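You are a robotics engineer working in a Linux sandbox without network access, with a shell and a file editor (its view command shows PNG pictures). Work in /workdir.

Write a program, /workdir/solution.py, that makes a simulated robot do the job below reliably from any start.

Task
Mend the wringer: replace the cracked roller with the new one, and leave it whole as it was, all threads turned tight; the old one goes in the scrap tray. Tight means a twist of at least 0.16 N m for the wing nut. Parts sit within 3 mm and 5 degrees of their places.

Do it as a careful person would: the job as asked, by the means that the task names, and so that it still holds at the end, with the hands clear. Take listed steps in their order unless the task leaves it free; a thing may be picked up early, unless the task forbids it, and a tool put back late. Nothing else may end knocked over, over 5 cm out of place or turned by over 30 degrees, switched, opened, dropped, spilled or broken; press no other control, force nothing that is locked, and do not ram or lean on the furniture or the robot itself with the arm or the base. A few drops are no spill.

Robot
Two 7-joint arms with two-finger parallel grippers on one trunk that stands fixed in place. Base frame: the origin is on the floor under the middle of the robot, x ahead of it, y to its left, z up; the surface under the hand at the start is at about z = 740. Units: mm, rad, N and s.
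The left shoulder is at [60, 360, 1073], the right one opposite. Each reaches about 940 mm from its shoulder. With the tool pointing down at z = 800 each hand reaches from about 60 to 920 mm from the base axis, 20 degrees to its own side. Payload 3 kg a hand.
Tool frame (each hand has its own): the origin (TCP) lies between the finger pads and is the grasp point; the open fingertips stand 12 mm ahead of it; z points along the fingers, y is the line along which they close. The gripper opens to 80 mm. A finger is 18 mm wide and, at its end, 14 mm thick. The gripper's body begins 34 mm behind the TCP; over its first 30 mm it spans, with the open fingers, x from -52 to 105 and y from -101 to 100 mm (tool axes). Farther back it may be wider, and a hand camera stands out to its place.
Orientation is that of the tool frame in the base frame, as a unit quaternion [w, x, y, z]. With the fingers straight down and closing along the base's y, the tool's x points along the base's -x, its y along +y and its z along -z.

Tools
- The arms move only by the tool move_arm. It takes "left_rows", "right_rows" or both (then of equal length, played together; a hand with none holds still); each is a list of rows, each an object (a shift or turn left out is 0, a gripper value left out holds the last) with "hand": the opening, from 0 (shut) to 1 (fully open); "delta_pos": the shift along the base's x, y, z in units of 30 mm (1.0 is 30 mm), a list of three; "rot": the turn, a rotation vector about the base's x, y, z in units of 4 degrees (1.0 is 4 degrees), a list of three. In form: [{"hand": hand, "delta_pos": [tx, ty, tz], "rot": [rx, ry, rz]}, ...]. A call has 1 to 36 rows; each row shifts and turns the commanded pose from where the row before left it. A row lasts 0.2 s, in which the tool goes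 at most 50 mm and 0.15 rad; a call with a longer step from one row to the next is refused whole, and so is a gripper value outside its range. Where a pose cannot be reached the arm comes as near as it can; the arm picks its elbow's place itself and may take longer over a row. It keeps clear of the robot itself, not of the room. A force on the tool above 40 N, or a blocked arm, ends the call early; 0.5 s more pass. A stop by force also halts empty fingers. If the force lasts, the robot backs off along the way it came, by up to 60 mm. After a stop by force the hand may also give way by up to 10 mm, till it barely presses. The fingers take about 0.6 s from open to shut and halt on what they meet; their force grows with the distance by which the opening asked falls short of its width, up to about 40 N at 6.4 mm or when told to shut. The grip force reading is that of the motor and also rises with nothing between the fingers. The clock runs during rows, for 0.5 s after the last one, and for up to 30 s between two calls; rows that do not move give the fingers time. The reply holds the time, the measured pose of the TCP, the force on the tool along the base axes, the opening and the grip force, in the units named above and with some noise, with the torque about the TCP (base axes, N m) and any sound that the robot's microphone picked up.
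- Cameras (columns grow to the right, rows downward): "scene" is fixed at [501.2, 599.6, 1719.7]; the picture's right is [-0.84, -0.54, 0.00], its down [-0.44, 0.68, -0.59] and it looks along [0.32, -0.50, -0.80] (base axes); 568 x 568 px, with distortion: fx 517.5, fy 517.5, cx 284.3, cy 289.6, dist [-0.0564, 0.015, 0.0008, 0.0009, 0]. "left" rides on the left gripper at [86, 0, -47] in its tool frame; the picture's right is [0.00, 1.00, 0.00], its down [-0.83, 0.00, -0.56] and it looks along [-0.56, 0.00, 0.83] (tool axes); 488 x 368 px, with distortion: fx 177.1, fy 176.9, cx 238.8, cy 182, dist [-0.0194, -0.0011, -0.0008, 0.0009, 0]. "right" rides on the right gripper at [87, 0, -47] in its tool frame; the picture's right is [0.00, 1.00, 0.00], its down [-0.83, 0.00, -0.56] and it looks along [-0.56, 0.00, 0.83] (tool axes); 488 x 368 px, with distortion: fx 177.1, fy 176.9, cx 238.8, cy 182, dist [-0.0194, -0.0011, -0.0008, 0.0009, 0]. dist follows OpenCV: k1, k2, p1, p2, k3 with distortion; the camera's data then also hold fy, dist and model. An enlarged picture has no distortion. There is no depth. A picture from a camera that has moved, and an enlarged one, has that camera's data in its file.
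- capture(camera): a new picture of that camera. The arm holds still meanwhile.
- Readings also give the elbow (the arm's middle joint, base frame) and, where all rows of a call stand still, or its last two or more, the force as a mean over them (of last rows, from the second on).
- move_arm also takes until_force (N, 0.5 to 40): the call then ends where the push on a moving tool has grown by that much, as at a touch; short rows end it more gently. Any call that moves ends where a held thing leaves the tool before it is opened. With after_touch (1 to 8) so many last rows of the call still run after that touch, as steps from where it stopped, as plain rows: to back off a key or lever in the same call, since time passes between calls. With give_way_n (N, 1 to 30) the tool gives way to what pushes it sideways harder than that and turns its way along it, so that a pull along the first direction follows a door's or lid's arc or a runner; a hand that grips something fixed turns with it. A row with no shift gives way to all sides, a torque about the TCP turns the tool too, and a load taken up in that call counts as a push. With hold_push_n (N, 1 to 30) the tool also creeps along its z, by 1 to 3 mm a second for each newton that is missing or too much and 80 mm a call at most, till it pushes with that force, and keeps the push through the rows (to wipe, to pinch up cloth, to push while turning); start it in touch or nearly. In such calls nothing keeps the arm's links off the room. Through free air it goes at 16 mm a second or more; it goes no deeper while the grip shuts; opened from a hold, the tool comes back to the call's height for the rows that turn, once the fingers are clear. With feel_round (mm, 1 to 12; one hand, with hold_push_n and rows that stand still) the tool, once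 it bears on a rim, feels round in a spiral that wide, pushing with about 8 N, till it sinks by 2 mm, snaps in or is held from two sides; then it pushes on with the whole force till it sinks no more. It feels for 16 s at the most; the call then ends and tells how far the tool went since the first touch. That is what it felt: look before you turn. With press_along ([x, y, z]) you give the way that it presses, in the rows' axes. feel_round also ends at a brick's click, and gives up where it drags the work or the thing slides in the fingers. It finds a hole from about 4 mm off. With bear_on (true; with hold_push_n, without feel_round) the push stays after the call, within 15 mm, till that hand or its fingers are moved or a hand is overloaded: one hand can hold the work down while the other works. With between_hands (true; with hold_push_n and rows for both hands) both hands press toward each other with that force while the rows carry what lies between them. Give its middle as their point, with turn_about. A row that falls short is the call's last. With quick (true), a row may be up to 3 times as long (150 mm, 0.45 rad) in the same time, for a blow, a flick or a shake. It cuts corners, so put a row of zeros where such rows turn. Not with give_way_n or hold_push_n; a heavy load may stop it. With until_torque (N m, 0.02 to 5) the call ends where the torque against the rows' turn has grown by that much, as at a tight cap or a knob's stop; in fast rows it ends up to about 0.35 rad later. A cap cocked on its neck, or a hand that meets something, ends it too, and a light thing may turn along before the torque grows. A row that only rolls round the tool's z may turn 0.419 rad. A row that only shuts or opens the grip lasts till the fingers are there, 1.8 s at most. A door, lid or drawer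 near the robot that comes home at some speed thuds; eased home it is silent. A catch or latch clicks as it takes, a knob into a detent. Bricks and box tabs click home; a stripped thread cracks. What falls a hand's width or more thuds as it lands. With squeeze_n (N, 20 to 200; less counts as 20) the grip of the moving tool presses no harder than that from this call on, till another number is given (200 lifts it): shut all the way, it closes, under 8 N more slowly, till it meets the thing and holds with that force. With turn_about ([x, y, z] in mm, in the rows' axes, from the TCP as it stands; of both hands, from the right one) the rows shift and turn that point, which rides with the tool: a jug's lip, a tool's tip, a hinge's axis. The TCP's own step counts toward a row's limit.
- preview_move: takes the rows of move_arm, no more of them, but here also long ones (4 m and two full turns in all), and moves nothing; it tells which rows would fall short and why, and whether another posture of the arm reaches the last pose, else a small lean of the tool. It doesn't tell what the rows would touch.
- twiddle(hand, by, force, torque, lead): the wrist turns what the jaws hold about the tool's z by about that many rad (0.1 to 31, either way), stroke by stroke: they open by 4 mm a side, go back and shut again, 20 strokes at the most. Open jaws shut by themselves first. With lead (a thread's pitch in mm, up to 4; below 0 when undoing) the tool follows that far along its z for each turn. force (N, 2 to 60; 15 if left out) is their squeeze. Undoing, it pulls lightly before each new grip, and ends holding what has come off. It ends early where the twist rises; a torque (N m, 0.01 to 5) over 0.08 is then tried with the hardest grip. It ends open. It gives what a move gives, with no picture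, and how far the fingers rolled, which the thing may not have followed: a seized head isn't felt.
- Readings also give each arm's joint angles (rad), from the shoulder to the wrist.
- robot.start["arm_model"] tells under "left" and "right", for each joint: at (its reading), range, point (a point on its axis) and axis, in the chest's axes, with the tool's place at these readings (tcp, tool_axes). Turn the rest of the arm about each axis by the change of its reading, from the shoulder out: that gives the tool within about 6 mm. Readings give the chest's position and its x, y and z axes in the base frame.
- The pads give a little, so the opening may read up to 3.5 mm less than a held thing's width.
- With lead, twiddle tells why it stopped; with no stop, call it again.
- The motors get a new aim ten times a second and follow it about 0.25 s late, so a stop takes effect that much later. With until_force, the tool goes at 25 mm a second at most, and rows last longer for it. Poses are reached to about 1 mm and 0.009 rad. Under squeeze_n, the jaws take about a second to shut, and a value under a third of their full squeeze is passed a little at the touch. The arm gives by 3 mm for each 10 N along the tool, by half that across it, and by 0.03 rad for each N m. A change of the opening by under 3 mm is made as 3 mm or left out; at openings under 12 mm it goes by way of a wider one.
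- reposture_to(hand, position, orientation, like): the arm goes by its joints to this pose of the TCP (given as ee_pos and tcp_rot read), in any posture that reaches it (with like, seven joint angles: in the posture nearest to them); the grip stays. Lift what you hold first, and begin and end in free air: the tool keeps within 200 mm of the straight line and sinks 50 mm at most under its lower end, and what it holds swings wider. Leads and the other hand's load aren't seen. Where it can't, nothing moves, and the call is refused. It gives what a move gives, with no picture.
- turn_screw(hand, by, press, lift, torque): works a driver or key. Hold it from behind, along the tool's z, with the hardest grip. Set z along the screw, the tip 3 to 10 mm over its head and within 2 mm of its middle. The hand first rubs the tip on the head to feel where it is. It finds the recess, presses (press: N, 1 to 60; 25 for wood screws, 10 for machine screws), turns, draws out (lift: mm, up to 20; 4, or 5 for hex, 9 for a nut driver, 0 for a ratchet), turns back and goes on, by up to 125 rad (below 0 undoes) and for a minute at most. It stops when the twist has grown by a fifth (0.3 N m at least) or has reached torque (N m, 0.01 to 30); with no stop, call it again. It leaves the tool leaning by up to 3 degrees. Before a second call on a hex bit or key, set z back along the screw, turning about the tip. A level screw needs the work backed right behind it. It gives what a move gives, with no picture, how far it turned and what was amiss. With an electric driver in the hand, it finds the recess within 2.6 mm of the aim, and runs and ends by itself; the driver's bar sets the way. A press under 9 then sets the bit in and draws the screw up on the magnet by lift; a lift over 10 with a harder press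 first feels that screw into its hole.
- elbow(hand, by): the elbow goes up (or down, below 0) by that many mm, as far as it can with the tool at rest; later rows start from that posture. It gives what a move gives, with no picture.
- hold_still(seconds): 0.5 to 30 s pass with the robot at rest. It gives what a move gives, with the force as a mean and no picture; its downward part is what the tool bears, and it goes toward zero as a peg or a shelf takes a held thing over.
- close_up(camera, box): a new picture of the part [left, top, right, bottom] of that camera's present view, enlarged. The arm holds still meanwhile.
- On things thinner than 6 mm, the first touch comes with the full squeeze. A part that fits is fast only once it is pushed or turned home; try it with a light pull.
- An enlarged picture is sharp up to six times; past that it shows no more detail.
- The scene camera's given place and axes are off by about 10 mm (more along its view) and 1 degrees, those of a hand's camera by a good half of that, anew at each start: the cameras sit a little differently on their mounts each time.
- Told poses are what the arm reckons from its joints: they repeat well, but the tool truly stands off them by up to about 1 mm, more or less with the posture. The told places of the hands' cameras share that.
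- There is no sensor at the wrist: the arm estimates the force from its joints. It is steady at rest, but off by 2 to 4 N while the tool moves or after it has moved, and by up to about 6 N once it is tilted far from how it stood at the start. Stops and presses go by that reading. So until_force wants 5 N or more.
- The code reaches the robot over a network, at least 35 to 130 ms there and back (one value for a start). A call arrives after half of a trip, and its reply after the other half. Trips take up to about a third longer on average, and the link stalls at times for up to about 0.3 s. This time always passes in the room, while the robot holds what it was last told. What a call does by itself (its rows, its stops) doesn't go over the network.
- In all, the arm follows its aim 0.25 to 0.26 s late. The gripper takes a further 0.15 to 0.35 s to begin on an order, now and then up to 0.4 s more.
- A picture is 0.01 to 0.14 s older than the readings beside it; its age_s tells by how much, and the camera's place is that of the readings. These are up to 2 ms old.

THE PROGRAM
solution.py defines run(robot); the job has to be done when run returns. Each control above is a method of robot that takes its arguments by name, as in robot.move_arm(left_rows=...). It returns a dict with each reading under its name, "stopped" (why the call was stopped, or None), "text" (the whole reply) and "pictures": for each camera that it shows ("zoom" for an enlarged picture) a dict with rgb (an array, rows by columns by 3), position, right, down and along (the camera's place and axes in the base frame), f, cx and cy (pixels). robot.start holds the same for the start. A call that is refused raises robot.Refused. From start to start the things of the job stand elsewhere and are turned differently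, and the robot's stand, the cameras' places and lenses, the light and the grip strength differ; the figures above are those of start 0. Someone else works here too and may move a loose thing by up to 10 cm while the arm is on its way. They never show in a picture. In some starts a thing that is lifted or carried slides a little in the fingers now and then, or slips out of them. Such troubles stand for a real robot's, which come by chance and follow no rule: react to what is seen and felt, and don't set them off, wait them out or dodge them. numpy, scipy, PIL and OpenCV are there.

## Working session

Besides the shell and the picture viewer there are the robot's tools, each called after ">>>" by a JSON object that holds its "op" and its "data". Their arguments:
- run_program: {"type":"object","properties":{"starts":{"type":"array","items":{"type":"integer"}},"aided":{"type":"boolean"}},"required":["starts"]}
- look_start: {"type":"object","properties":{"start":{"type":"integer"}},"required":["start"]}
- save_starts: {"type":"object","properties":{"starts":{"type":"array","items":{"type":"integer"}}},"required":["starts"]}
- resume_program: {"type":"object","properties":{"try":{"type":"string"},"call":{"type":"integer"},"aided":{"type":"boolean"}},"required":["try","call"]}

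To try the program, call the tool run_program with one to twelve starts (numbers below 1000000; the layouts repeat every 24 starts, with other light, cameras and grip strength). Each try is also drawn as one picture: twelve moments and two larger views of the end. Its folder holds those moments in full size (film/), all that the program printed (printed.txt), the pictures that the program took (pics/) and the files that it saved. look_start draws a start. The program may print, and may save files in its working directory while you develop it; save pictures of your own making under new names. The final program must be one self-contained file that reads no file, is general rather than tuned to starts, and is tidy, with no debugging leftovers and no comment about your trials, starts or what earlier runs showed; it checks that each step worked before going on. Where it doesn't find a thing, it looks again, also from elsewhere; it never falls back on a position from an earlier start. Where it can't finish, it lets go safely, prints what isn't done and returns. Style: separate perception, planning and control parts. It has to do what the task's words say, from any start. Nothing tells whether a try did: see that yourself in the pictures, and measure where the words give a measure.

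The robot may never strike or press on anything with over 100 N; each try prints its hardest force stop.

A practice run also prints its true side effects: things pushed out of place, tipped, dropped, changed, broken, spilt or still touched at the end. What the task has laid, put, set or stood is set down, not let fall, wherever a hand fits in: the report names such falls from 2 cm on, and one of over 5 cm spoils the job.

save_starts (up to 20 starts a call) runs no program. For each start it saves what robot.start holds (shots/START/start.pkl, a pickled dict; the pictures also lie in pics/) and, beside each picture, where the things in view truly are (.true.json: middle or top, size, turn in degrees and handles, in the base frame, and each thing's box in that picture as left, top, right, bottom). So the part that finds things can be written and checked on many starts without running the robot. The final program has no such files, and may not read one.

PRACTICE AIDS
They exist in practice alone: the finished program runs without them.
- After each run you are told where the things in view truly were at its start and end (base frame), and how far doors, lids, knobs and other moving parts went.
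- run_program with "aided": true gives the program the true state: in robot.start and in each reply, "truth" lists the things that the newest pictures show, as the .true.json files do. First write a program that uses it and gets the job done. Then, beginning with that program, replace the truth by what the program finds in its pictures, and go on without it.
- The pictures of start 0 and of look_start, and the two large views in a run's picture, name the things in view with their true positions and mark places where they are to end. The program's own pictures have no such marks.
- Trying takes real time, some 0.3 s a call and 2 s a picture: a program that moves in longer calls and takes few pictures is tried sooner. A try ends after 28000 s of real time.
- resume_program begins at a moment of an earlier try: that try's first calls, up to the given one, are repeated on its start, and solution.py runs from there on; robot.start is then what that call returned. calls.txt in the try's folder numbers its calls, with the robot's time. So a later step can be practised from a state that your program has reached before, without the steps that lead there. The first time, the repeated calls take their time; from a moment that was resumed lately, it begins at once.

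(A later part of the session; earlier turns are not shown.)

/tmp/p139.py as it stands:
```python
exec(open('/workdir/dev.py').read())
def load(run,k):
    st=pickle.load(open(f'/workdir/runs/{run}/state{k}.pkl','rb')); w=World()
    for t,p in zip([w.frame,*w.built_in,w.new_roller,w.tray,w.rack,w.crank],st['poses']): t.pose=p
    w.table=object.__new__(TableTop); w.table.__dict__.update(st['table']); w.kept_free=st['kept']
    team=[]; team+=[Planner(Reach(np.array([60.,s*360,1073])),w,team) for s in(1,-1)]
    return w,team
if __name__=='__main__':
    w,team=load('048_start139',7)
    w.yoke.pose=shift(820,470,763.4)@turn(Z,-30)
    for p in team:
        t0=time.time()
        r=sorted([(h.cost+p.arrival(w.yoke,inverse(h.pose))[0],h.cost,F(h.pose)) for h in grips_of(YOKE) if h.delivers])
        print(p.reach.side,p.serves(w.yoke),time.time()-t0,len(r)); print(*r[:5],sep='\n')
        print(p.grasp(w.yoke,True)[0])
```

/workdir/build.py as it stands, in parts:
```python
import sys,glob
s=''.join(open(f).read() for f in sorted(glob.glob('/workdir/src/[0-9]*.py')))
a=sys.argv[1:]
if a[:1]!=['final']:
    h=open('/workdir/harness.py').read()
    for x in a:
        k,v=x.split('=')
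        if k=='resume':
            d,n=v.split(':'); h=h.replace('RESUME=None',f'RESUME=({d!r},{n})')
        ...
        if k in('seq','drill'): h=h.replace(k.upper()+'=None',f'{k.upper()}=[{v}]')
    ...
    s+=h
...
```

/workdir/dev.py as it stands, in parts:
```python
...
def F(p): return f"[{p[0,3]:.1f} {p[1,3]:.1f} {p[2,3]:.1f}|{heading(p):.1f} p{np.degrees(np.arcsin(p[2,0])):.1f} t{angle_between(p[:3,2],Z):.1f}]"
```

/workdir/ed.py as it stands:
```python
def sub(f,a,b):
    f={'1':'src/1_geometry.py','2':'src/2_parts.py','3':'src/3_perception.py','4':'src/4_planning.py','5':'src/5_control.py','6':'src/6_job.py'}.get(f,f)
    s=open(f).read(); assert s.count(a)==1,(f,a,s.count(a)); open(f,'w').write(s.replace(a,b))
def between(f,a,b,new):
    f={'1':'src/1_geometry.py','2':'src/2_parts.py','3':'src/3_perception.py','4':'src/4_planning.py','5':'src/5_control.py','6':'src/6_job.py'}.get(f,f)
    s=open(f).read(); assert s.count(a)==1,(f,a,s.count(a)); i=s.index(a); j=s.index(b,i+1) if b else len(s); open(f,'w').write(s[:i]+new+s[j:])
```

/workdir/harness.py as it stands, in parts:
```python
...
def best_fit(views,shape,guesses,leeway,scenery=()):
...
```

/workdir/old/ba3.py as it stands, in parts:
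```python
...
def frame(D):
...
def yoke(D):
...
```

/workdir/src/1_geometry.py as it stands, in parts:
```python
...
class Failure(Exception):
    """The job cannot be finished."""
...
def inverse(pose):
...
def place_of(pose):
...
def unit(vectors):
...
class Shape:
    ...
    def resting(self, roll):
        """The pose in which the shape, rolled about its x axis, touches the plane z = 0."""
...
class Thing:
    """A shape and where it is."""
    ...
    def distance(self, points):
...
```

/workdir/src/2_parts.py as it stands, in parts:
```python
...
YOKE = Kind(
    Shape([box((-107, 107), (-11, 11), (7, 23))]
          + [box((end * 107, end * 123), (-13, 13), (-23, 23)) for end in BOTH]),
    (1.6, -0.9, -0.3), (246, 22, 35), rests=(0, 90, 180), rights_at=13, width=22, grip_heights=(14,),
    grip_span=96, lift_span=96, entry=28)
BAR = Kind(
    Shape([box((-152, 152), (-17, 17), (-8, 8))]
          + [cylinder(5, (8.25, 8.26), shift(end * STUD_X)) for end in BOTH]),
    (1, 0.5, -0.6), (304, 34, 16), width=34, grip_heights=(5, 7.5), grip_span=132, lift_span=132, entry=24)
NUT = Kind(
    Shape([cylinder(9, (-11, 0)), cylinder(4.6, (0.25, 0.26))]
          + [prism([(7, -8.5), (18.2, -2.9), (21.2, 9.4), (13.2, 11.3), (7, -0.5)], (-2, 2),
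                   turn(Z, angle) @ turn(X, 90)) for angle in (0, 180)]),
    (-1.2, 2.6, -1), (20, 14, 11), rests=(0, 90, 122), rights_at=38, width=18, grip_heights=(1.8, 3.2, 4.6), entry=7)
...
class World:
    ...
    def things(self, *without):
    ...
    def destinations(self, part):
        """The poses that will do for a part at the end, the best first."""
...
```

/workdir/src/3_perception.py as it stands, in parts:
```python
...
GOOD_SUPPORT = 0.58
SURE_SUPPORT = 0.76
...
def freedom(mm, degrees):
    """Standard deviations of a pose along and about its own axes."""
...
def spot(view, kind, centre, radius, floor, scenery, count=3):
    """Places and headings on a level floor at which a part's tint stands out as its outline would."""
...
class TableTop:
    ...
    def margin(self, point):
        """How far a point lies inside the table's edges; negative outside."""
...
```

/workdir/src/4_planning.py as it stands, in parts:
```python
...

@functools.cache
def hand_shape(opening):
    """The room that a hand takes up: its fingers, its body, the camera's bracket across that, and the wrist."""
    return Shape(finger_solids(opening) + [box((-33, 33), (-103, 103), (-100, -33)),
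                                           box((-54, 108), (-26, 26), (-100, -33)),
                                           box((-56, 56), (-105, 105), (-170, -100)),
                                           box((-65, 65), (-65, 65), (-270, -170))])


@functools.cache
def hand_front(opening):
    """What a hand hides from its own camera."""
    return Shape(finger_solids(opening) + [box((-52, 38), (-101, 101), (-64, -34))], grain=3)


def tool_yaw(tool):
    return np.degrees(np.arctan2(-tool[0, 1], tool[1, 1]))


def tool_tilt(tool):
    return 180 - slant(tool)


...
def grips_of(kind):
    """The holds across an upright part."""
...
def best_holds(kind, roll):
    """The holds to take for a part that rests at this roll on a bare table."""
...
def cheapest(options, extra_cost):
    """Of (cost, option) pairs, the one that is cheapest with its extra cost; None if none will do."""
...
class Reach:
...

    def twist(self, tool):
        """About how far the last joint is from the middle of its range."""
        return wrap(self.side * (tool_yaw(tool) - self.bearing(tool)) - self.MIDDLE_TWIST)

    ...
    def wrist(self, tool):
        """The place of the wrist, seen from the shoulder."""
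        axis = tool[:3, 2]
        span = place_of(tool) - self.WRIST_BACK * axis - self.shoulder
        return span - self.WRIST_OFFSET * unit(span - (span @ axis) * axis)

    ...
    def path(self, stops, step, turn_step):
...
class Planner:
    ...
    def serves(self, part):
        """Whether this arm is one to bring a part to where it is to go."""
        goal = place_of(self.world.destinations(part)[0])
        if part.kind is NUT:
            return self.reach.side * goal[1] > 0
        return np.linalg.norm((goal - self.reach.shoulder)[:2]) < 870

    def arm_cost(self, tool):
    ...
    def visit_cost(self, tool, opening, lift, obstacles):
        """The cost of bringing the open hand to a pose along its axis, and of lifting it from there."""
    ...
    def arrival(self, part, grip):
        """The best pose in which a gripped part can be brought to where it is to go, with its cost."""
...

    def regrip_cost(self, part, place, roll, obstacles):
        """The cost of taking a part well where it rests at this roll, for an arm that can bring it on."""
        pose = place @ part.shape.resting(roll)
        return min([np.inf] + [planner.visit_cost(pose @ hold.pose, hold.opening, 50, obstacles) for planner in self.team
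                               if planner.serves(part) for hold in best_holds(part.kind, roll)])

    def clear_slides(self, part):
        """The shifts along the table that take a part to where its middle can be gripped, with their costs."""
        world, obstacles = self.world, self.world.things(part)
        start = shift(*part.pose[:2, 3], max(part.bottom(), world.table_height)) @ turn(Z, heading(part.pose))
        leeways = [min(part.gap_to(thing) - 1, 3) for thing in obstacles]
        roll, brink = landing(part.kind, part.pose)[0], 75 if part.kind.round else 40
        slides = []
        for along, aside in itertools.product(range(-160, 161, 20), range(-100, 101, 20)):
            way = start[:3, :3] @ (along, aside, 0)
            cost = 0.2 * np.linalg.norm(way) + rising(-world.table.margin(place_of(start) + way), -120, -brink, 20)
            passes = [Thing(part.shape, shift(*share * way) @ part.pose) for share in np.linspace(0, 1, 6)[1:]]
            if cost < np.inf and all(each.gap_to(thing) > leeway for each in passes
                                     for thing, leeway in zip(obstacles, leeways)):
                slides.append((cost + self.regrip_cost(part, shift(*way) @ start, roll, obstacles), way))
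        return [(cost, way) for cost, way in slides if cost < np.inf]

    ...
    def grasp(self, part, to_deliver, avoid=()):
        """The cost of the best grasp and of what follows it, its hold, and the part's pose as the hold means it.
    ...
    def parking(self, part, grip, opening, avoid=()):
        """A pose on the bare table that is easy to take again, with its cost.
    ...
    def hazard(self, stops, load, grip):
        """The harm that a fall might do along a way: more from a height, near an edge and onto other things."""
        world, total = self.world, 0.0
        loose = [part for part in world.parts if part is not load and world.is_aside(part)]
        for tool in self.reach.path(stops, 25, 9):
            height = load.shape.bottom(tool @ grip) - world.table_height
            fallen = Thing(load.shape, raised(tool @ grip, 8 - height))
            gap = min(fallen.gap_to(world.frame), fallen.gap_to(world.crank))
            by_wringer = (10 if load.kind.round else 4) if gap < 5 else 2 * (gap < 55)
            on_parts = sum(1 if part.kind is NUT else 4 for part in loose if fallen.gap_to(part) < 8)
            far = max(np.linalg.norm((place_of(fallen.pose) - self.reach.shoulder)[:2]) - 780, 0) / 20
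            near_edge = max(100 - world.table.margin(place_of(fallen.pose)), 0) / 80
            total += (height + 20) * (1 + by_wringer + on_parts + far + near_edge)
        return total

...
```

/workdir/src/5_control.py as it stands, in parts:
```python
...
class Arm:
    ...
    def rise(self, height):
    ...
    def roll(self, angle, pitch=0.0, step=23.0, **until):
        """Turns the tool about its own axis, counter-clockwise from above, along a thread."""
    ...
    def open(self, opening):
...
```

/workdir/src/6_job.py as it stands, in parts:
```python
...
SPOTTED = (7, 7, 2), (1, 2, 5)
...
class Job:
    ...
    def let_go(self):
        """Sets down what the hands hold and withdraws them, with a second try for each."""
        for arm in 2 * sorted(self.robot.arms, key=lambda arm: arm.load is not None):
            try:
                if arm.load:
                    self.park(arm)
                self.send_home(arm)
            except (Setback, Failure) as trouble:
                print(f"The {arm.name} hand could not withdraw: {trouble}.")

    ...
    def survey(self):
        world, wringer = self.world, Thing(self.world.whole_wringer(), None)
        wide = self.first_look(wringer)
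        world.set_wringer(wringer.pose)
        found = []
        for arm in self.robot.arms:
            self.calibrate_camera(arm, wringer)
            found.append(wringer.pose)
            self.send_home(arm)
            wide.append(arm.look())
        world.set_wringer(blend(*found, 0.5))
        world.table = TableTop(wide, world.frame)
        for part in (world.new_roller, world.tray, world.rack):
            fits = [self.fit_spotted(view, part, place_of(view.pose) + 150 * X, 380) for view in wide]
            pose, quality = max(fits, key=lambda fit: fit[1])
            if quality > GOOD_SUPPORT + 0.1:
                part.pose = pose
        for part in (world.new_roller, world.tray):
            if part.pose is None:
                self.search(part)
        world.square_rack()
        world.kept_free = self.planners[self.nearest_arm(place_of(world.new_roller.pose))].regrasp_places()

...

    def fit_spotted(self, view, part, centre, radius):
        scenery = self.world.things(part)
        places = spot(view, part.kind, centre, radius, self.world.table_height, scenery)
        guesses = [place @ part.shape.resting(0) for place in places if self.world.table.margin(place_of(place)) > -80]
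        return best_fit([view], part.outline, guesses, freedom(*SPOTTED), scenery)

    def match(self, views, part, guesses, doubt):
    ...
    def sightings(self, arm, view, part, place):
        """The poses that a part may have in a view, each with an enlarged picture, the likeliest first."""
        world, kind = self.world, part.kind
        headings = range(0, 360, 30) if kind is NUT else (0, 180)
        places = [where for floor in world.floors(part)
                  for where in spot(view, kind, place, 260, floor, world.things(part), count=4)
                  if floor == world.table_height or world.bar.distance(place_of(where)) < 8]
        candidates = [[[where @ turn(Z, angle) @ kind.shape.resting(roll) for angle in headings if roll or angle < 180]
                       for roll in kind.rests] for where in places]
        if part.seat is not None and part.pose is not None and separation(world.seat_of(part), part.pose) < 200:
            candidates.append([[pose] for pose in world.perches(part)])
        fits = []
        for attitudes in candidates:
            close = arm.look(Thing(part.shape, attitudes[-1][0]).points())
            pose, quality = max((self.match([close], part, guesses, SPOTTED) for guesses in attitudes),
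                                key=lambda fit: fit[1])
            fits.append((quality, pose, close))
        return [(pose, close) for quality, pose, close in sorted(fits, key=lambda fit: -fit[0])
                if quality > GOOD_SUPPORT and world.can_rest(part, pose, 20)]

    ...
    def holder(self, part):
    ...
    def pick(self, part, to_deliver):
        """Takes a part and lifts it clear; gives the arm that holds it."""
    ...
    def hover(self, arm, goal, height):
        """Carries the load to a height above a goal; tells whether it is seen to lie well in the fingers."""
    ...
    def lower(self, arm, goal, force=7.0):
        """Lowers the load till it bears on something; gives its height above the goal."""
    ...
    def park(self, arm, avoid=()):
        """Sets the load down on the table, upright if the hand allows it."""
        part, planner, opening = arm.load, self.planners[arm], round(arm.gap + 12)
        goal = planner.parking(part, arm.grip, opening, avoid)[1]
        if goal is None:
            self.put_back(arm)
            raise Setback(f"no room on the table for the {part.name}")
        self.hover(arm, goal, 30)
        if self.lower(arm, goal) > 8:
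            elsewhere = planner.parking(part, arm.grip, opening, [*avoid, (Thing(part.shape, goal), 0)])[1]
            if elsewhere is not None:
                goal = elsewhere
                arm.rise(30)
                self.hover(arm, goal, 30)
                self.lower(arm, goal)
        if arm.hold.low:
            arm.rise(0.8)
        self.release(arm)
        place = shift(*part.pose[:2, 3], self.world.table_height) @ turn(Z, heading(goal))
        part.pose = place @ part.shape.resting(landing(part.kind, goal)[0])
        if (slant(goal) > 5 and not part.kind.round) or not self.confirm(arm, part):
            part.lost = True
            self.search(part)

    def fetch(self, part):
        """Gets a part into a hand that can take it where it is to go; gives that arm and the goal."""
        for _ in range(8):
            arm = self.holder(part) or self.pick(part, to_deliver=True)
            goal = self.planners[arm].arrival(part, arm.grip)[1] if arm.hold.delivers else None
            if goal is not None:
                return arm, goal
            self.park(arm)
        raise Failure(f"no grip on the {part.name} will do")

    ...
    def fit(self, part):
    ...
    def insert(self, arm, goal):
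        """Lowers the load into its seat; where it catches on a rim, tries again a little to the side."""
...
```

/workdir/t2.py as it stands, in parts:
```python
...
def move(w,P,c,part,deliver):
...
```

```bash
cd /workdir && cp -r src old/src_v8b && cat > /tmp/e1.py <<'EOF'
import sys
sys.path.insert(0,'/workdir')
from ed import *
sub('4','''    def twist(self, tool):
        """About how far''','''    def span(self, pose):
        """The level distance of a pose from the shoulder."""
        return np.linalg.norm((place_of(pose) - self.shoulder)[:2])

    def twist(self, tool):
        """About how far''')
sub('4','''        span = place_of(tool) - self.WRIST_BACK * axis - self.shoulder
        return span - self.WRIST_OFFSET * unit(span - (span @ axis) * axis)''','''        on_axis = place_of(tool) - self.WRIST_BACK * axis - self.shoulder
        return on_axis - self.WRIST_OFFSET * unit(on_axis - (on_axis @ axis) * axis)''')
sub('4','''        goal = place_of(self.world.destinations(part)[0])
        if part.kind is NUT:
            return self.reach.side * goal[1] > 0
        return np.linalg.norm((goal - self.reach.shoulder)[:2]) < 870
''','''        goal = self.world.destinations(part)[0]
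        return self.reach.side * goal[1, 3] > 0 if part.kind is NUT else self.reach.span(goal) < 870
''')
sub('4','''max(np.linalg.norm((place_of(fallen.pose) - self.reach.shoulder)[:2]) - 780, 0) / 20''','''max(self.reach.span(fallen.pose) - 780, 0) / 20''')
between('4','    def regrip_cost','    def clear_slides','''    @functools.cache
    def onward_holds(self, part, roll):
        """The best holds, with their costs, for this arm to bring on a part that rests at this roll."""
        if roll or part.kind not in (YOKE, BAR):
            return [(0, hold) for hold in best_holds(part.kind, roll)]
        holds = [(hold.cost + self.arrival(part, inverse(hold.pose))[0], hold)
                 for hold in grips_of(part.kind) if hold.delivers]
        return sorted((pair for pair in holds if pair[0] < np.inf), key=lambda pair: pair[0])[:8]

    def regrip_cost(self, part, place, roll, obstacles):
        """The cost of taking a part well where it rests at this roll, for an arm that can bring it on."""
        pose = place @ part.shape.resting(roll)
        options = [(cost, (planner, hold)) for planner in self.team if planner.serves(part)
                   for cost, hold in planner.onward_holds(part, roll)]

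        def extra_cost(option):
            planner, hold = option
            return planner.visit_cost(pose @ hold.pose, hold.opening, 50, obstacles)

        return cheapest(options, extra_cost)[0] - min((cost for cost, _ in options), default=0)

''')
sub('6','''        for part in (world.new_roller, world.tray, world.rack):
            fits = [self.fit_spotted(view, part, place_of(view.pose) + 150 * X, 380) for view in wide]
            pose, quality = max(fits, key=lambda fit: fit[1])
            if quality > GOOD_SUPPORT + 0.1:
''','''        for part in (world.new_roller, world.tray, world.rack):
            fits = [self.fit_spotted(view, part, place_of(view.pose) + 150 * X, 380) for view in wide]
            pose, quality = max(fits, key=lambda fit: fit[1])
            if quality > (GOOD_SUPPORT + 0.1 if part is world.rack else SURE_SUPPORT):
''')
sub('6','''    def fit_spotted(self, view, part, centre, radius):
        scenery = self.world.things(part)
        places = spot(view, part.kind, centre, radius, self.world.table_height, scenery)
        guesses = [place @ part.shape.resting(0) for place in places if self.world.table.margin(place_of(place)) > -80]
        return best_fit([view], part.outline, guesses, freedom(*SPOTTED), scenery)
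''','''    def at_hand(self, place):
        """Whether a place is on the part of the table that the work is done on."""
        return (self.world.table.margin(place_of(place)) > -80
                and min(arm.reach.span(place) for arm in self.robot.arms) < 970)

    def fit_spotted(self, view, part, centre, radius):
        scenery = self.world.things(part)
        places = spot(view, part.kind, centre, radius, self.world.table_height, scenery)
        guesses = [place @ part.shape.resting(0) for place in places if self.at_hand(place)]
        return best_fit([view], part.outline, guesses, freedom(*SPOTTED), scenery)
''')
sub('6','''                  if floor == world.table_height or world.bar.distance(place_of(where)) < 8]''',
'''                  if self.at_hand(where) and (floor == world.table_height or world.bar.distance(place_of(where)) < 8)]''')
between('6','''        self.hover(arm, goal, 30)
        if self.lower(arm, goal) > 8:''','''        if arm.hold.low:
            arm.rise(0.8)''','''        for spare_tries in (3, 2, 1, 0):
            self.hover(arm, goal, 30)
            if self.lower(arm, goal) < 8 or not spare_tries:
                break
            avoid = [*avoid, (Thing(part.shape, goal), 15)]
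            elsewhere = planner.parking(part, arm.grip, opening, avoid)[1]
            if elsewhere is None:
                break
            goal = elsewhere
            arm.rise(30)
''')
sub('6','''        for _ in range(8):
            arm = self.holder(part) or self.pick(part, to_deliver=True)
''','''        tried = []
        for _ in range(8):
            arm = self.holder(part) or self.pick(part, to_deliver=True)
''')
sub('6','''            self.park(arm)
        raise Failure(f"no grip''','''            self.park(arm, tried)
            tried.append((Thing(part.shape, part.pose), 0))
        raise Failure(f"no grip''')
EOF
python3 /tmp/e1.py && python3 build.py && cat dev.py | head -30 && cat > /tmp/p139b.py <<'EOF'
exec(open('/tmp/p139.py').read().split("if __name__")[0])
w,team=load('048_start139',7)
print('yoke',F(w.yoke.pose))
for p in team:
    t0=time.time()
    print(p.reach.side,[(round(c),F(h.pose)) for c,h in p.onward_holds(w.yoke,0)],time.time()-t0)
exec(open('/workdir/t2.py').read().split("if sys.argv[0]")[0].split("exec(open('/workdir/dev.py').read())")[1])
P=dict(zip('lr',team)); c=place_of(w.frame.pose)
t0=time.time()
print(move(w,P,c,w.yoke,True),time.time()-t0)
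EOF
python3 /tmp/p139b.py
```

```text
2290 lines
import pickle, sys, glob, time, json
from PIL import Image
for _f in sorted(glob.glob('/workdir/src/[0-9]*.py')): exec(compile(open(_f).read(),_f,'exec'))
np.set_printoptions(precision=2,suppress=True,linewidth=200)
def tool_of(l,h):
    w,x,y,z=l[h+'_tcp_rot']; return make_pose(l[h+'_ee_pos'],Rotation.from_quat([x,y,z,w]).as_matrix())
def _fing(gap):
    g=gap/2
    return Shape([box((-52,38),(-101,101),(-64,-34))]+[prism([(g+1,12),(g+1,-34),(g+34,-34),(g+30,-14),(g+18,12)],(-10,10),turn(Z,90*s)@turn(X,90)) for s in (1,-1)])
def loadview(f,mount,h):
    d=pickle.load(open(f,'rb')); l=d[2]
    v=View(d[0],mount,[Thing(_fing(l[h+'_finger_gap']),tool_of(l,h))]); v.name=f; v.l=l; v.truth=d[1].get('truth'); return v
def overlay(v,things,scenery=(),sc=1,rot=True):
    im=np.clip(np.exp(v.colours)-30,0,255).astype(np.uint8); im=cv2.resize(im,None,fx=sc,fy=sc,interpolation=cv2.INTER_CUBIC)
    for e in visible_edges([v],things,scenery):
        s=e.spreads(.3); o,c=e.match(s)
        for p,oo,cc,ss in zip(e.pixels,o,c,s):
            q=np.round(((p+.5)*sc-.5)*16).astype(int)
            cv2.circle(im,tuple(map(int,q)),12,(0,255,255) if cc>0 and abs(oo)<ss else (255,0,255),-1,cv2.LINE_AA,4)
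    return np.ascontiguousarray(im[::-1,::-1]) if rot else im
def montage(ims,cols,out):
    h=max(i.shape[0] for i in ims); w=max(i.shape[1] for i in ims); M=np.zeros((h*((len(ims)+cols-1)//cols),w*cols,3),np.uint8)
    for k,i in enumerate(ims): M[h*(k//cols):h*(k//cols)+i.shape[0],w*(k%cols):w*(k%cols)+i.shape[1]]=i
    Image.fromarray(M).save(out)
def layout(s):
    th={}
    for c in ['scene','left','right']:
        for t in json.load(open(f'/workdir/shots/{s%24}/pics/000_{c}.true.json'))['things']: th[t['name']]=t
    return th
def loadfit(run,n):
yoke [692.5 -48.9 763.5|86.7 p0.0 t0.0]
1.0 [(51, '[0.0 0.0 14.0|-0.0 p-18.0 t162.0]'), (81, '[0.0 0.0 14.0|180.0 p-18.0 t162.0]'), (131, '[-12.0 0.0 14.0|-0.0 p-18.0 t162.0]'), (143, '[12.0 -0.0 14.0|-0.0 p-12.0 t168.0]'), (161, '[12.0 0.0 14.0|180.0 p-18.0 t162.0]'), (173, '[-12.0 0.0 14.0|180.0 p-12.0 t168.0]')] 0.043745994567871094
-1.0 [(9, '[0.0 0.0 14.0|180.0 p-0.0 t180.0]'), (11, '[-12.0 0.0 14.0|180.0 p-0.0 t180.0]'), (12, '[0.0 0.0 14.0|180.0 p-6.0 t174.0]'), (16, '[12.0 0.0 14.0|180.0 p-0.0 t180.0]'), (17, '[-12.0 0.0 14.0|180.0 p-6.0 t174.0]'), (18, '[0.0 0.0 14.0|180.0 p-12.0 t168.0]'), (19, '[12.0 0.0 14.0|180.0 p-6.0 t174.0]'), (24, '[12.0 0.0 14.0|180.0 p-12.0 t168.0]')] 0.24811053276062012
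r558[o20 t24]~[-60.   3.]r9  12.321842193603516
```

```bash
cd /workdir && cat >> /tmp/p139b.py <<'EOF'
w,team=load('048_start139',7)
for n in ('bar','old_roller','new_roller','tray','rack','frame'): print(n,F(getattr(w,n).pose))
for n in w.nuts: print(F(n.pose))
for p in team:
    c,h,pose=p.grasp(w.yoke,True); print(c,h and (h.cost,h.lifts,F(h.pose)))
    if h and h.lifts:
        c,pl=p.parking(w.yoke,inverse(h.pose),h.opening); print('park',c,F(pl))
EOF
python3 /tmp/p139b.py; python3 lg.py 048_start139 240 330 | cut -c1-200 | head -70
```

```text
yoke [692.5 -48.9 763.5|86.7 p0.0 t0.0]
1.0 [(51, '[0.0 0.0 14.0|-0.0 p-18.0 t162.0]'), (81, '[0.0 0.0 14.0|180.0 p-18.0 t162.0]'), (131, '[-12.0 0.0 14.0|-0.0 p-18.0 t162.0]'), (143, '[12.0 -0.0 14.0|-0.0 p-12.0 t168.0]'), (161, '[12.0 0.0 14.0|180.0 p-18.0 t162.0]'), (173, '[-12.0 0.0 14.0|180.0 p-12.0 t168.0]')] 0.050201416015625
-1.0 [(9, '[0.0 0.0 14.0|180.0 p-0.0 t180.0]'), (11, '[-12.0 0.0 14.0|180.0 p-0.0 t180.0]'), (12, '[0.0 0.0 14.0|180.0 p-6.0 t174.0]'), (16, '[12.0 0.0 14.0|180.0 p-0.0 t180.0]'), (17, '[-12.0 0.0 14.0|180.0 p-6.0 t174.0]'), (18, '[0.0 0.0 14.0|180.0 p-12.0 t168.0]'), (19, '[12.0 0.0 14.0|180.0 p-6.0 t174.0]'), (24, '[12.0 0.0 14.0|180.0 p-12.0 t168.0]')] 0.26033520698547363
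r558[o20 t24]~[-60.   3.]r9  13.277107000350952
bar [796.7 -538.2 749.4|-15.2 p-0.3 t0.3]
old_roller [773.8 -370.8 766.5|-11.2 p0.9 t0.9]
new_roller [770.4 -50.7 845.1|90.2 p0.0 t23.8]
tray [774.3 -371.3 741.1|169.2 p0.7 t0.7]
rack [811.4 267.4 740.4|90.0 p0.0 t0.0]
frame [770.2 -50.0 740.4|90.0 p-0.1 t0.1]
[651.1 122.0 750.7|-59.7 p-0.0 t0.1]
[664.1 -201.1 750.8|165.2 p-0.0 t0.1]
558.4166736333214 (np.float64(312.0), False, '[0.0 -3.3 40.6|90.0 p-24.0 t156.0]')
558.4166736333214 (np.float64(312.0), False, '[0.0 -3.3 40.6|90.0 p-24.0 t156.0]')
```

```bash
cd /workdir && (python3 t2.py 0 1 2 3 4 5 6 7 8 9 10 11 > /tmp/a.txt & python3 t2.py 12 13 14 15 16 17 18 19 20 21 22 23 > /tmp/b.txt; wait; cat /tmp/a.txt /tmp/b.txt)
```

```text
0 K[ 14. 492.] l35(-106,528,60) r25(-94,-216,30) r63[o-11 t6](38,-516,15) l78[o1 t6](-142,0,90) | r36[o12 t12] l20[o12 t0] l22[o1 t6] r26[o-11 t6] l0 r0  38s
1 K[ 16. 492.] l35(-116,528,90) r28(88,-432,105) r41(40,-516,-15) l55(76,468,165) | r20[o12 t0] l9[o12 t0] l0 r0 l0 r0  40s
2 K[-106.  432.] l30(2,480,90) r36(-94,-204,30) l75(-154,-12,90) l66(-82,432,90) | r31[o12 t24] l13[o12 t0] l9 l11 l0 r6  31s
3 K[ 16. 492.] l21(-116,324,90) r20(-104,-264,60) r34(40,-468,30) l55(16,468,180) | r115[o-12 t0] l302[o-72 t6]~[-98. -17.]l7[o12 t0] l0 r0 l0 r0  38s
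4 K[ 26. 492.] l19(-106,216,120) r25(-106,-384,75) r61[o-11 t6](38,-480,15) l76[o1 t6](-142,420,90) | r85[o23 t19] l51[o-12 t0] l22[o1 t6] r26[o-11 t6] l0 r0  25s
5 K[ 52. 492.] l17(-116,240,90) r21(-92,-228,15) l56(40,492,165) l53(-152,0,90) | r15[o12 t6] l25[o0 t0] l0 l0 l0 r0  29s
6 K[ 14. 492.] l35(-118,408,105) r37(-94,-204,15) l73(-154,0,90) l64(26,480,165) | r37[o12 t24] l24[o12 t6] l9 l11 l0 r6  48s
7 K[ 16. 492.] l25(-116,384,90) r21(-92,-228,15) r40(40,-516,15) r51(-116,-384,90) | r22[o12 t0] l15[o12 t0] r0 r0 l0 r0  28s
8 K[ 52. 492.] l19(-116,264,90) r30(76,-468,105) r54(28,-540,-15) l39(-116,456,90) | r7[o12 t0] l71[o-12 t13] l0 r0 l0 r0  27s
9 K[ 16. 492.] l32(-104,180,135) r22(-104,-228,30) r39(40,-528,15) r47(-116,-396,90) | r20[o24 t0] l23[o12 t0] r0 r0 l0 r0  42s
10 K[ 14. 492.] l37(-106,96,180) r35(-106,-444,90) l88(-154,-96,90) l79(26,516,150) | r31[o12 t24] l19[o12 t0] l11[o-12 t0] l11 l0 r6  29s
11 K[ 16. 492.] l38(-104,84,180) r24(-92,-216,15) r46(40,-528,-0) l55(88,468,165) | r7[o12 t0] l13[o12 t0] l0 r0 l0 r0  50s
12 K[ 14. 492.] l19(-106,216,120) r28(-94,-228,15) l73(-154,0,90) l60(-106,432,90) | r51[o12 t24] l43[o12 t18] l9 l11 l0 r6  34s
13 K[ 16. 492.] l36(-68,528,180) r30(-92,-468,90) l60(-152,0,90) l62(64,468,180) | r26[o12 t18] l10[o12 t0] l0 l0 l0 r0  50s
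14 K[ 16. 492.] l25(-116,384,90) r30(-92,-456,75) r39(40,-528,15) r59(52,-456,15) | r7[o12 t0] r70[o22 t13] r0 r0 l0 r0  29s
15 K[-104.  432.] l24(-104,204,120) r21(-104,-252,60) l60(-152,-12,90) r51(-116,-444,90) | r26[o12 t6] l7[o12 t0] r10 l0 l0 r0  24s
16 K[ 16. 492.] l20(-116,228,90) r22(-92,-228,15) r39(52,-528,15) r53(-152,0,90) | r7[o12 t0] l21[o12 t0] r0 r0 l0 r0  15s
17 K[ 16. 492.] l25(-116,384,90) r29(28,-456,90) r58(40,-528,-15) r53(-152,0,90) | r24[o24 t0] r28[o23 t6] r0 r0 l0 r0  27s
18 K[-104.  432.] l30(16,480,90) r30(-8,-468,105) r48(52,-528,15) r53(-152,0,90) | r7[o12 t0] l15[o12 t0] r0 r0 l0 r0  25s
19 K[ 14. 492.] l41(-106,528,60) r30(-82,-468,105) r66(26,-528,15) r64(-142,0,90) | r13[o12 t6] l31[o12 t0] r9 r14[o1 t6] l6 r0  45s
20 K[ 16. 492.] l35(-116,528,90) r29(-104,-444,90) r38(40,-516,15) r53(-152,12,90) | r14[o12 t0] l26[o12 t0] r0 r0 l0 r0  43s
21 K[ 16. 492.] l21(-116,312,90) r25(-92,-216,15) r39(40,-528,15) r56(40,-456,15) | r7[o12 t0] l305[o-72 t6]~[-93. -37.]r9[o12 t0] r0 r0 l0 r0  40s
22 K[ 52. 492.] l20(-116,228,90) r31(-116,-468,90) r55(52,-540,-0) r53(-152,0,90) | r7[o12 t0] l27[o12 t6] r0 r0 l0 r0  25s
23 K[ 52. 492.] l20(-116,228,90) r24(-104,-216,30) r44(40,-528,-15) r53(-152,0,90) | r7[o12 t0] l23[o12 t0] r0 r0 l0 r0  27s
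```

>>> {"op": "run_program", "data": {"starts": [135,139,140,144,145,146,147,148,149,150,151,152]}}

```text
start 135: the program ran to its end; ended at 1095 s after 594 calls; force stops 0; side effects: none; picture: runs/049_start135/film.png
truly, at the start (base frame, mm): new roller middle [629.0, 483.0, 762.0], turned 73.0 degrees; bearing yoke middle [720.0, 50.0, 875.0], turned -90.0 degrees; pressure bar middle [720.0, 50.0, 906.0], turned -90.0 degrees; wing nut middle [720.0, 184.0, 926.0], turned -90.0 degrees; wing nut middle [720.0, -84.0, 926.0], turned -90.0 degrees; cracked roller middle [720.0, 50.0, 844.0], turned -90.0 degrees; scrap top [841.0, -309.0, 744.0], turned -17.0 degrees
truly, at the end (base frame, mm): new roller middle [720.0, 50.0, 844.0], turned 90.0 degrees; bearing yoke middle [720.0, 50.0, 875.0], turned -90.0 degrees; pressure bar middle [720.0, 50.0, 906.0], turned -90.0 degrees; wing nut middle [720.0, 184.0, 926.0], turned 37.0 degrees; wing nut middle [720.0, -84.0, 926.0], turned -15.0 degrees; cracked roller middle [840.0, -308.0, 766.0], turned -16.0 degrees; scrap top [841.0, -309.0, 744.0], turned -17.0 degrees
truly, parts that move: wringer crank turns from 0 (shut) to 360 (open) degrees: 0 at the start, -0.5 to 0 on the way, -0.5 at the end
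Setback (put the cracked roller in the scrap tray): stopped in row 25 (right hand): the held thing left the tool; the commanded pose is now the measured one.
Setback (backing off): the cracked roller slipped out of the fingers.
The wringer is mended.

start 139: the program ran to its end; ended at 1082 s after 552 calls; force stops 0; side effects: none; picture: runs/049_start139/film.png
truly, at the start (base frame, mm): new roller middle [705.0, 256.0, 768.0], turned 165.0 degrees; bearing yoke middle [770.0, -50.0, 875.0], turned -90.0 degrees; pressure bar middle [770.0, -50.0, 906.0], turned -90.0 degrees; wing nut middle [770.0, 84.0, 926.0], turned -90.0 degrees; wing nut middle [770.0, -184.0, 926.0], turned -90.0 degrees; cracked roller middle [770.0, -50.0, 844.0], turned -90.0 degrees; scrap top [773.0, -372.0, 744.0], turned -11.0 degrees
truly, at the end (base frame, mm): new roller middle [769.0, -50.0, 844.0], turned 90.0 degrees; bearing yoke middle [769.0, -49.0, 874.0], turned -90.0 degrees; pressure bar middle [770.0, -50.0, 905.0], turned -90.0 degrees; wing nut middle [770.0, 84.0, 926.0], turned 30.0 degrees; wing nut middle [770.0, -184.0, 926.0], turned 148.0 degrees; cracked roller middle [774.0, -370.0, 766.0], turned 169.0 degrees; scrap top [773.0, -372.0, 744.0], turned -11.0 degrees; scrap tray middle [773.0, -372.0, 752.0], turned -11.0 degrees
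truly, parts that move: wringer crank turns from 0 (shut) to 360 (open) degrees: 0 at the start, 0 to 0.8 on the way, 0.8 at the end
The wringer is mended.

start 140: the program ran to its end; ended at 1095 s after 599 calls; force stops 0; side effects: none; picture: runs/049_start140/film.png
truly, at the start (base frame, mm): new roller middle [636.0, 220.0, 767.0], turned -30.0 degrees; bearing yoke middle [720.0, -100.0, 875.0], turned -90.0 degrees; pressure bar middle [720.0, -100.0, 906.0], turned -90.0 degrees; wing nut middle [720.0, 34.0, 926.0], turned -90.0 degrees; wing nut middle [720.0, -234.0, 926.0], turned -90.0 degrees; cracked roller middle [720.0, -100.0, 844.0], turned -90.0 degrees; scrap top [694.0, -395.0, 744.0], turned -16.0 degrees
truly, at the end (base frame, mm): new roller middle [721.0, -99.0, 844.0], turned -90.0 degrees; bearing yoke middle [720.0, -100.0, 874.0], turned -90.0 degrees; pressure bar middle [720.0, -100.0, 906.0], turned -90.0 degrees; wing nut middle [720.0, 34.0, 926.0], turned 26.0 degrees; wing nut middle [720.0, -234.0, 926.0], turned 154.0 degrees; cracked roller middle [695.0, -394.0, 766.0], turned 164.0 degrees; scrap top [694.0, -395.0, 744.0], turned -16.0 degrees; scrap tray middle [694.0, -395.0, 752.0], turned -16.0 degrees; wringer crank middle [720.0, -118.0, 797.0], turned to -0.6 degrees (shut 0.0, open 360.0)
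truly, parts that move: wringer crank turns from 0 (shut) to 360 (open) degrees: 0 at the start, -0.6 to 0 on the way, -0.6 at the end
Setback (fit the pressure bar): the pressure bar caught by one end and turned in the fingers.
The wringer is mended.

start 144: the program ran to its end; ended at 1083 s after 562 calls; force stops 0; side effects: none; picture: runs/049_start144/film.png
truly, at the start (base frame, mm): new roller middle [678.0, 302.0, 766.0], turned -142.0 degrees; bearing yoke middle [770.0, 0.0, 875.0], turned -90.0 degrees; pressure bar middle [770.0, 0.0, 906.0], turned -90.0 degrees; wing nut middle [770.0, 134.0, 926.0], turned -90.0 degrees; wing nut middle [770.0, -134.0, 926.0], turned -90.0 degrees; cracked roller middle [770.0, 0.0, 844.0], turned -90.0 degrees; scrap top [835.0, -327.0, 744.0], turned 9.0 degrees
truly, at the end (base frame, mm): new roller middle [770.0, 0.0, 844.0], turned 90.0 degrees; bearing yoke middle [770.0, 0.0, 875.0], turned -90.0 degrees; pressure bar middle [771.0, 0.0, 906.0], turned -90.0 degrees; wing nut middle [770.0, 134.0, 926.0], turned 43.0 degrees; wing nut middle [770.0, -134.0, 926.0], turned -19.0 degrees; cracked roller middle [835.0, -327.0, 766.0], turned 9.0 degrees; scrap top [835.0, -327.0, 744.0], turned 9.0 degrees; scrap tray middle [835.0, -327.0, 752.0], turned 9.0 degrees
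truly, parts that move: wringer crank turns from 0 (shut) to 360 (open) degrees: 0 at the start, -0.3 to 0 on the way, -0.3 at the end
The wringer is mended.

start 145: the program ran to its end; ended at 1086 s after 563 calls; force stops 0; side effects: none; picture: runs/049_start145/film.png
truly, at the start (base frame, mm): new roller middle [595.0, 209.0, 762.0], turned 73.0 degrees; bearing yoke middle [720.0, 0.0, 875.0], turned -90.0 degrees; pressure bar middle [720.0, 0.0, 906.0], turned -90.0 degrees; wing nut middle [720.0, 134.0, 926.0], turned -90.0 degrees; wing nut middle [720.0, -134.0, 926.0], turned -90.0 degrees; cracked roller middle [720.0, 0.0, 844.0], turned -90.0 degrees; scrap top [790.0, -268.0, 744.0], turned 19.0 degrees; wringer crank middle [720.0, -18.0, 797.0], turned to 0.0 degrees (shut 0.0, open 360.0)
truly, at the end (base frame, mm): new roller middle [721.0, -1.0, 844.0], turned 90.0 degrees; bearing yoke middle [720.0, 1.0, 875.0], turned -90.0 degrees; pressure bar middle [720.0, 1.0, 906.0], turned -90.0 degrees; wing nut middle [720.0, 134.0, 926.0], turned 10.0 degrees; wing nut middle [720.0, -134.0, 926.0], turned -84.0 degrees; cracked roller middle [791.0, -265.0, 766.0], turned -162.0 degrees; scrap top [790.0, -268.0, 744.0], turned 19.0 degrees; scrap tray middle [790.0, -268.0, 752.0], turned 19.0 degrees
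truly, parts that move: wringer crank turns from 0 (shut) to 360 (open) degrees: 0 at the start, 0 to 0 on the way, -0 at the end
The wringer is mended.

start 146: the program ran to its end; ended at 1115 s after 590 calls; force stops 0; side effects: none; picture: runs/049_start146/film.png
truly, at the start (base frame, mm): new roller middle [576.0, 403.0, 762.0], turned -85.0 degrees; bearing yoke middle [770.0, 50.0, 875.0], turned -90.0 degrees; pressure bar middle [770.0, 50.0, 906.0], turned -90.0 degrees; wing nut middle [770.0, 184.0, 926.0], turned -90.0 degrees; wing nut middle [770.0, -84.0, 926.0], turned -90.0 degrees; cracked roller middle [770.0, 50.0, 844.0], turned -90.0 degrees; scrap top [773.0, -282.0, 744.0], turned 5.0 degrees
truly, at the end (base frame, mm): new roller middle [771.0, 50.0, 844.0], turned -90.0 degrees; bearing yoke middle [771.0, 51.0, 874.0], turned -90.0 degrees; pressure bar middle [771.0, 51.0, 905.0], turned -90.0 degrees; wing nut middle [770.0, 184.0, 926.0], turned 57.0 degrees; wing nut middle [770.0, -84.0, 926.0], turned -16.0 degrees; cracked roller middle [773.0, -282.0, 766.0], turned -175.0 degrees; scrap top [773.0, -282.0, 744.0], turned 5.0 degrees; scrap tray middle [773.0, -282.0, 752.0], turned 5.0 degrees
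truly, parts that move: wringer crank turns from 0 (shut) to 360 (open) degrees: 0 at the start, 0 to 0.2 on the way, 0.2 at the end
Setback (fit the pressure bar): the pressure bar slipped out of the fingers.
The wringer is mended.

start 147: the program ran to its end; ended at 1402 s after 723 calls; force stops 0; side effects: none; picture: runs/049_start147/film.png
truly, at the start (base frame, mm): new roller middle [701.0, 194.0, 762.0], turned 10.0 degrees; bearing yoke middle [720.0, 0.0, 875.0], turned -90.0 degrees; pressure bar middle [720.0, 0.0, 906.0], turned -90.0 degrees; wing nut middle [720.0, 134.0, 926.0], turned -90.0 degrees; wing nut middle [720.0, -134.0, 926.0], turned -90.0 degrees; cracked roller middle [720.0, 0.0, 844.0], turned -90.0 degrees; scrap top [860.0, -235.0, 744.0], turned 30.0 degrees
truly, at the end (base frame, mm): new roller middle [721.0, -1.0, 844.0], turned 90.0 degrees; bearing yoke middle [720.0, -1.0, 874.0], turned -90.0 degrees; pressure bar middle [721.0, 1.0, 905.0], turned -90.0 degrees; wing nut middle [720.0, 134.0, 926.0], turned 49.0 degrees; wing nut middle [720.0, -134.0, 926.0], turned -76.0 degrees; cracked roller middle [851.0, -238.0, 766.0], turned -150.0 degrees; scrap top [860.0, -235.0, 744.0], turned 30.0 degrees
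truly, parts that move: wringer crank turns from 0 (shut) to 360 (open) degrees: 0 at the start, -0.1 to 0 on the way, -0 at the end
TRACE slide_clear ['left', 'new roller', 44]
Setback (screw on the left wing nut): the fingers met something beside the left wing nut.
Setback (screw on the left wing nut): the fingers met something beside the left wing nut.
Setback (screw on the left wing nut): the fingers met something beside the left wing nut.
Setback (screw on the left wing nut): the fingers met something beside the left wing nut.
Setback (screw on the left wing nut): the fingers met something beside the left wing nut.
Setback (screw on the left wing nut): the fingers met something beside the left wing nut.
Setback (screw on the left wing nut): the fingers met something beside the left wing nut.
Setback (screw on the left wing nut): the fingers met something beside the left wing nut.
Setback (screw on the left wing nut): the fingers met something beside the left wing nut.
The wringer is mended.

start 148: the program ran to its end; ended at 1081 s after 556 calls; force stops 0; side effects: none; picture: runs/049_start148/film.png
truly, at the start (base frame, mm): new roller middle [848.0, 334.0, 770.0], turned -13.0 degrees; bearing yoke middle [770.0, 0.0, 875.0], turned -90.0 degrees; pressure bar middle [770.0, 0.0, 906.0], turned -90.0 degrees; wing nut middle [770.0, 134.0, 926.0], turned -90.0 degrees; wing nut middle [770.0, -134.0, 926.0], turned -90.0 degrees; cracked roller middle [770.0, 0.0, 844.0], turned -90.0 degrees; scrap top [894.0, -289.0, 744.0], turned 2.0 degrees
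truly, at the end (base frame, mm): new roller middle [769.0, 1.0, 844.0], turned -90.0 degrees; bearing yoke middle [770.0, 0.0, 875.0], turned -90.0 degrees; pressure bar middle [771.0, 1.0, 906.0], turned -90.0 degrees; wing nut middle [770.0, 134.0, 926.0], turned 36.0 degrees; wing nut middle [770.0, -134.0, 926.0], turned 154.0 degrees; cracked roller middle [882.0, -290.0, 766.0], turned 2.0 degrees
truly, parts that move: wringer crank turns from 0 (shut) to 360 (open) degrees: 0 at the start, -0.6 to 0 on the way, -0.6 at the end
The wringer is mended.

start 149: the program ran to its end; ended at 1148 s after 594 calls; force stops 0; side effects: none; picture: runs/049_start149/film.png
truly, at the start (base frame, mm): new roller middle [820.0, 344.0, 770.0], turned -23.0 degrees; bearing yoke middle [720.0, 50.0, 875.0], turned -90.0 degrees; pressure bar middle [720.0, 50.0, 906.0], turned -90.0 degrees; wing nut middle [720.0, 184.0, 926.0], turned -90.0 degrees; wing nut middle [720.0, -84.0, 926.0], turned -90.0 degrees; cracked roller middle [720.0, 50.0, 844.0], turned -90.0 degrees; scrap top [781.0, -323.0, 744.0], turned 6.0 degrees; wringer crank middle [720.0, 32.0, 797.0], turned to 0.0 degrees (shut 0.0, open 360.0)
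truly, at the end (base frame, mm): new roller middle [721.0, 51.0, 844.0], turned 90.0 degrees; bearing yoke middle [720.0, 49.0, 875.0], turned -90.0 degrees; pressure bar middle [720.0, 50.0, 906.0], turned -90.0 degrees; wing nut middle [720.0, 184.0, 926.0], turned 37.0 degrees; wing nut middle [720.0, -84.0, 926.0], turned -36.0 degrees; cracked roller middle [785.0, -320.0, 766.0], turned -175.0 degrees; scrap top [781.0, -323.0, 744.0], turned 6.0 degrees; scrap tray middle [781.0, -323.0, 752.0], turned 6.0 degrees
truly, parts that move: wringer crank turns from 0 (shut) to 360 (open) degrees: 0 at the start, 0 to 0 on the way, 0 at the end
Setback (take off the right wing nut): the right wing nut slipped out of the fingers.
Setback (fit the new roller): stopped in row 5 (left hand): the held thing left the tool; the commanded pose is now the measured one.
Setback (backing off): the new roller slipped out of the fingers.
The wringer is mended.

start 150: the program ran to its end; ended at 1216 s after 632 calls; force stops 0; side effects: none; picture: runs/049_start150/film.png
truly, at the start (base frame, mm): new roller middle [737.0, 338.0, 770.0], turned 8.0 degrees; bearing yoke middle [770.0, 50.0, 875.0], turned -90.0 degrees; pressure bar middle [770.0, 50.0, 906.0], turned -90.0 degrees; wing nut middle [770.0, 184.0, 926.0], turned -90.0 degrees; wing nut middle [770.0, -84.0, 926.0], turned -90.0 degrees; cracked roller middle [770.0, 50.0, 844.0], turned -90.0 degrees; scrap top [815.0, -291.0, 744.0], turned -5.0 degrees
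truly, at the end (base frame, mm): new roller middle [771.0, 51.0, 844.0], turned -90.0 degrees; bearing yoke middle [770.0, 50.0, 875.0], turned -90.0 degrees; pressure bar middle [769.0, 50.0, 906.0], turned -90.0 degrees; wing nut middle [770.0, 184.0, 926.0], turned 38.0 degrees; wing nut middle [770.0, -84.0, 926.0], turned 164.0 degrees; cracked roller middle [815.0, -291.0, 766.0], turned 175.0 degrees; scrap top [815.0, -291.0, 744.0], turned -5.0 degrees; scrap tray middle [815.0, -291.0, 752.0], turned -5.0 degrees
truly, parts that move: wringer crank turns from 0 (shut) to 360 (open) degrees: 0 at the start, -0.4 to 0 on the way, -0.4 at the end
Setback (fit the new roller): stopped in row 12 (left hand): the held thing left the tool; the commanded pose is now the measured one.
Setback (backing off): the new roller slipped out of the fingers.
Setback (screw on the right wing nut): the right wing nut slipped out of the fingers.
Setback (screw on the right wing nut): the right wing nut slipped out of the fingers.
The wringer is mended.

start 151: the program ran to its end; ended at 1076 s after 571 calls; force stops 0; side effects: none; picture: runs/049_start151/film.png
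truly, at the start (base frame, mm): new roller middle [635.0, 178.0, 762.0], turned 161.0 degrees; bearing yoke middle [720.0, -50.0, 875.0], turned -90.0 degrees; pressure bar middle [720.0, -50.0, 906.0], turned -90.0 degrees; wing nut middle [720.0, 84.0, 926.0], turned -90.0 degrees; wing nut middle [720.0, -184.0, 926.0], turned -90.0 degrees; cracked roller middle [720.0, -50.0, 844.0], turned -90.0 degrees; scrap top [833.0, -382.0, 744.0], turned 14.0 degrees; wringer crank middle [720.0, -68.0, 797.0], turned to 0.0 degrees (shut 0.0, open 360.0)
truly, at the end (base frame, mm): new roller middle [719.0, -50.0, 844.0], turned 90.0 degrees; bearing yoke middle [721.0, -50.0, 875.0], turned -90.0 degrees; pressure bar middle [720.0, -50.0, 906.0], turned -90.0 degrees; wing nut middle [720.0, 84.0, 926.0], turned 31.0 degrees; wing nut middle [720.0, -184.0, 926.0], turned -22.0 degrees; cracked roller middle [836.0, -383.0, 766.0], turned -165.0 degrees; scrap top [833.0, -382.0, 744.0], turned 14.0 degrees; scrap tray middle [833.0, -382.0, 752.0], turned 14.0 degrees
truly, parts that move: wringer crank turns from 0 (shut) to 360 (open) degrees: 0 at the start, -0.8 to 0 on the way, -0.8 at the end
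Setback (take off the right wing nut): the right wing nut slipped out of the fingers.
Setback (screw on the right wing nut): the thread of the right wing nut did not catch.
The wringer is mended.

start 152: the program ran to its end; ended at 1098 s after 578 calls; force stops 0; side effects: none; picture: runs/049_start152/film.png
truly, at the start (base frame, mm): new roller middle [838.0, 200.0, 762.0], turned 1.0 degrees; bearing yoke middle [720.0, 0.0, 875.0], turned -90.0 degrees; pressure bar middle [720.0, 0.0, 906.0], turned -90.0 degrees; wing nut middle [720.0, 134.0, 926.0], turned -90.0 degrees; wing nut middle [720.0, -134.0, 926.0], turned -90.0 degrees; cracked roller middle [720.0, 0.0, 844.0], turned -90.0 degrees; scrap top [689.0, -325.0, 744.0], turned 11.0 degrees
truly, at the end (base frame, mm): new roller middle [721.0, 0.0, 844.0], turned -90.0 degrees; bearing yoke middle [720.0, 0.0, 875.0], turned -90.0 degrees; pressure bar middle [719.0, 1.0, 906.0], turned -90.0 degrees; wing nut middle [720.0, 134.0, 926.0], turned 38.0 degrees; wing nut middle [720.0, -134.0, 926.0], turned -18.0 degrees; cracked roller middle [688.0, -326.0, 766.0], turned -171.0 degrees; scrap top [689.0, -325.0, 744.0], turned 11.0 degrees; scrap tray middle [689.0, -325.0, 752.0], turned 11.0 degrees
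truly, parts that move: wringer crank turns from 0 (shut) to 360 (open) degrees: 0 at the start, 0 to 0 on the way, -0 at the end
The wringer is mended.
```

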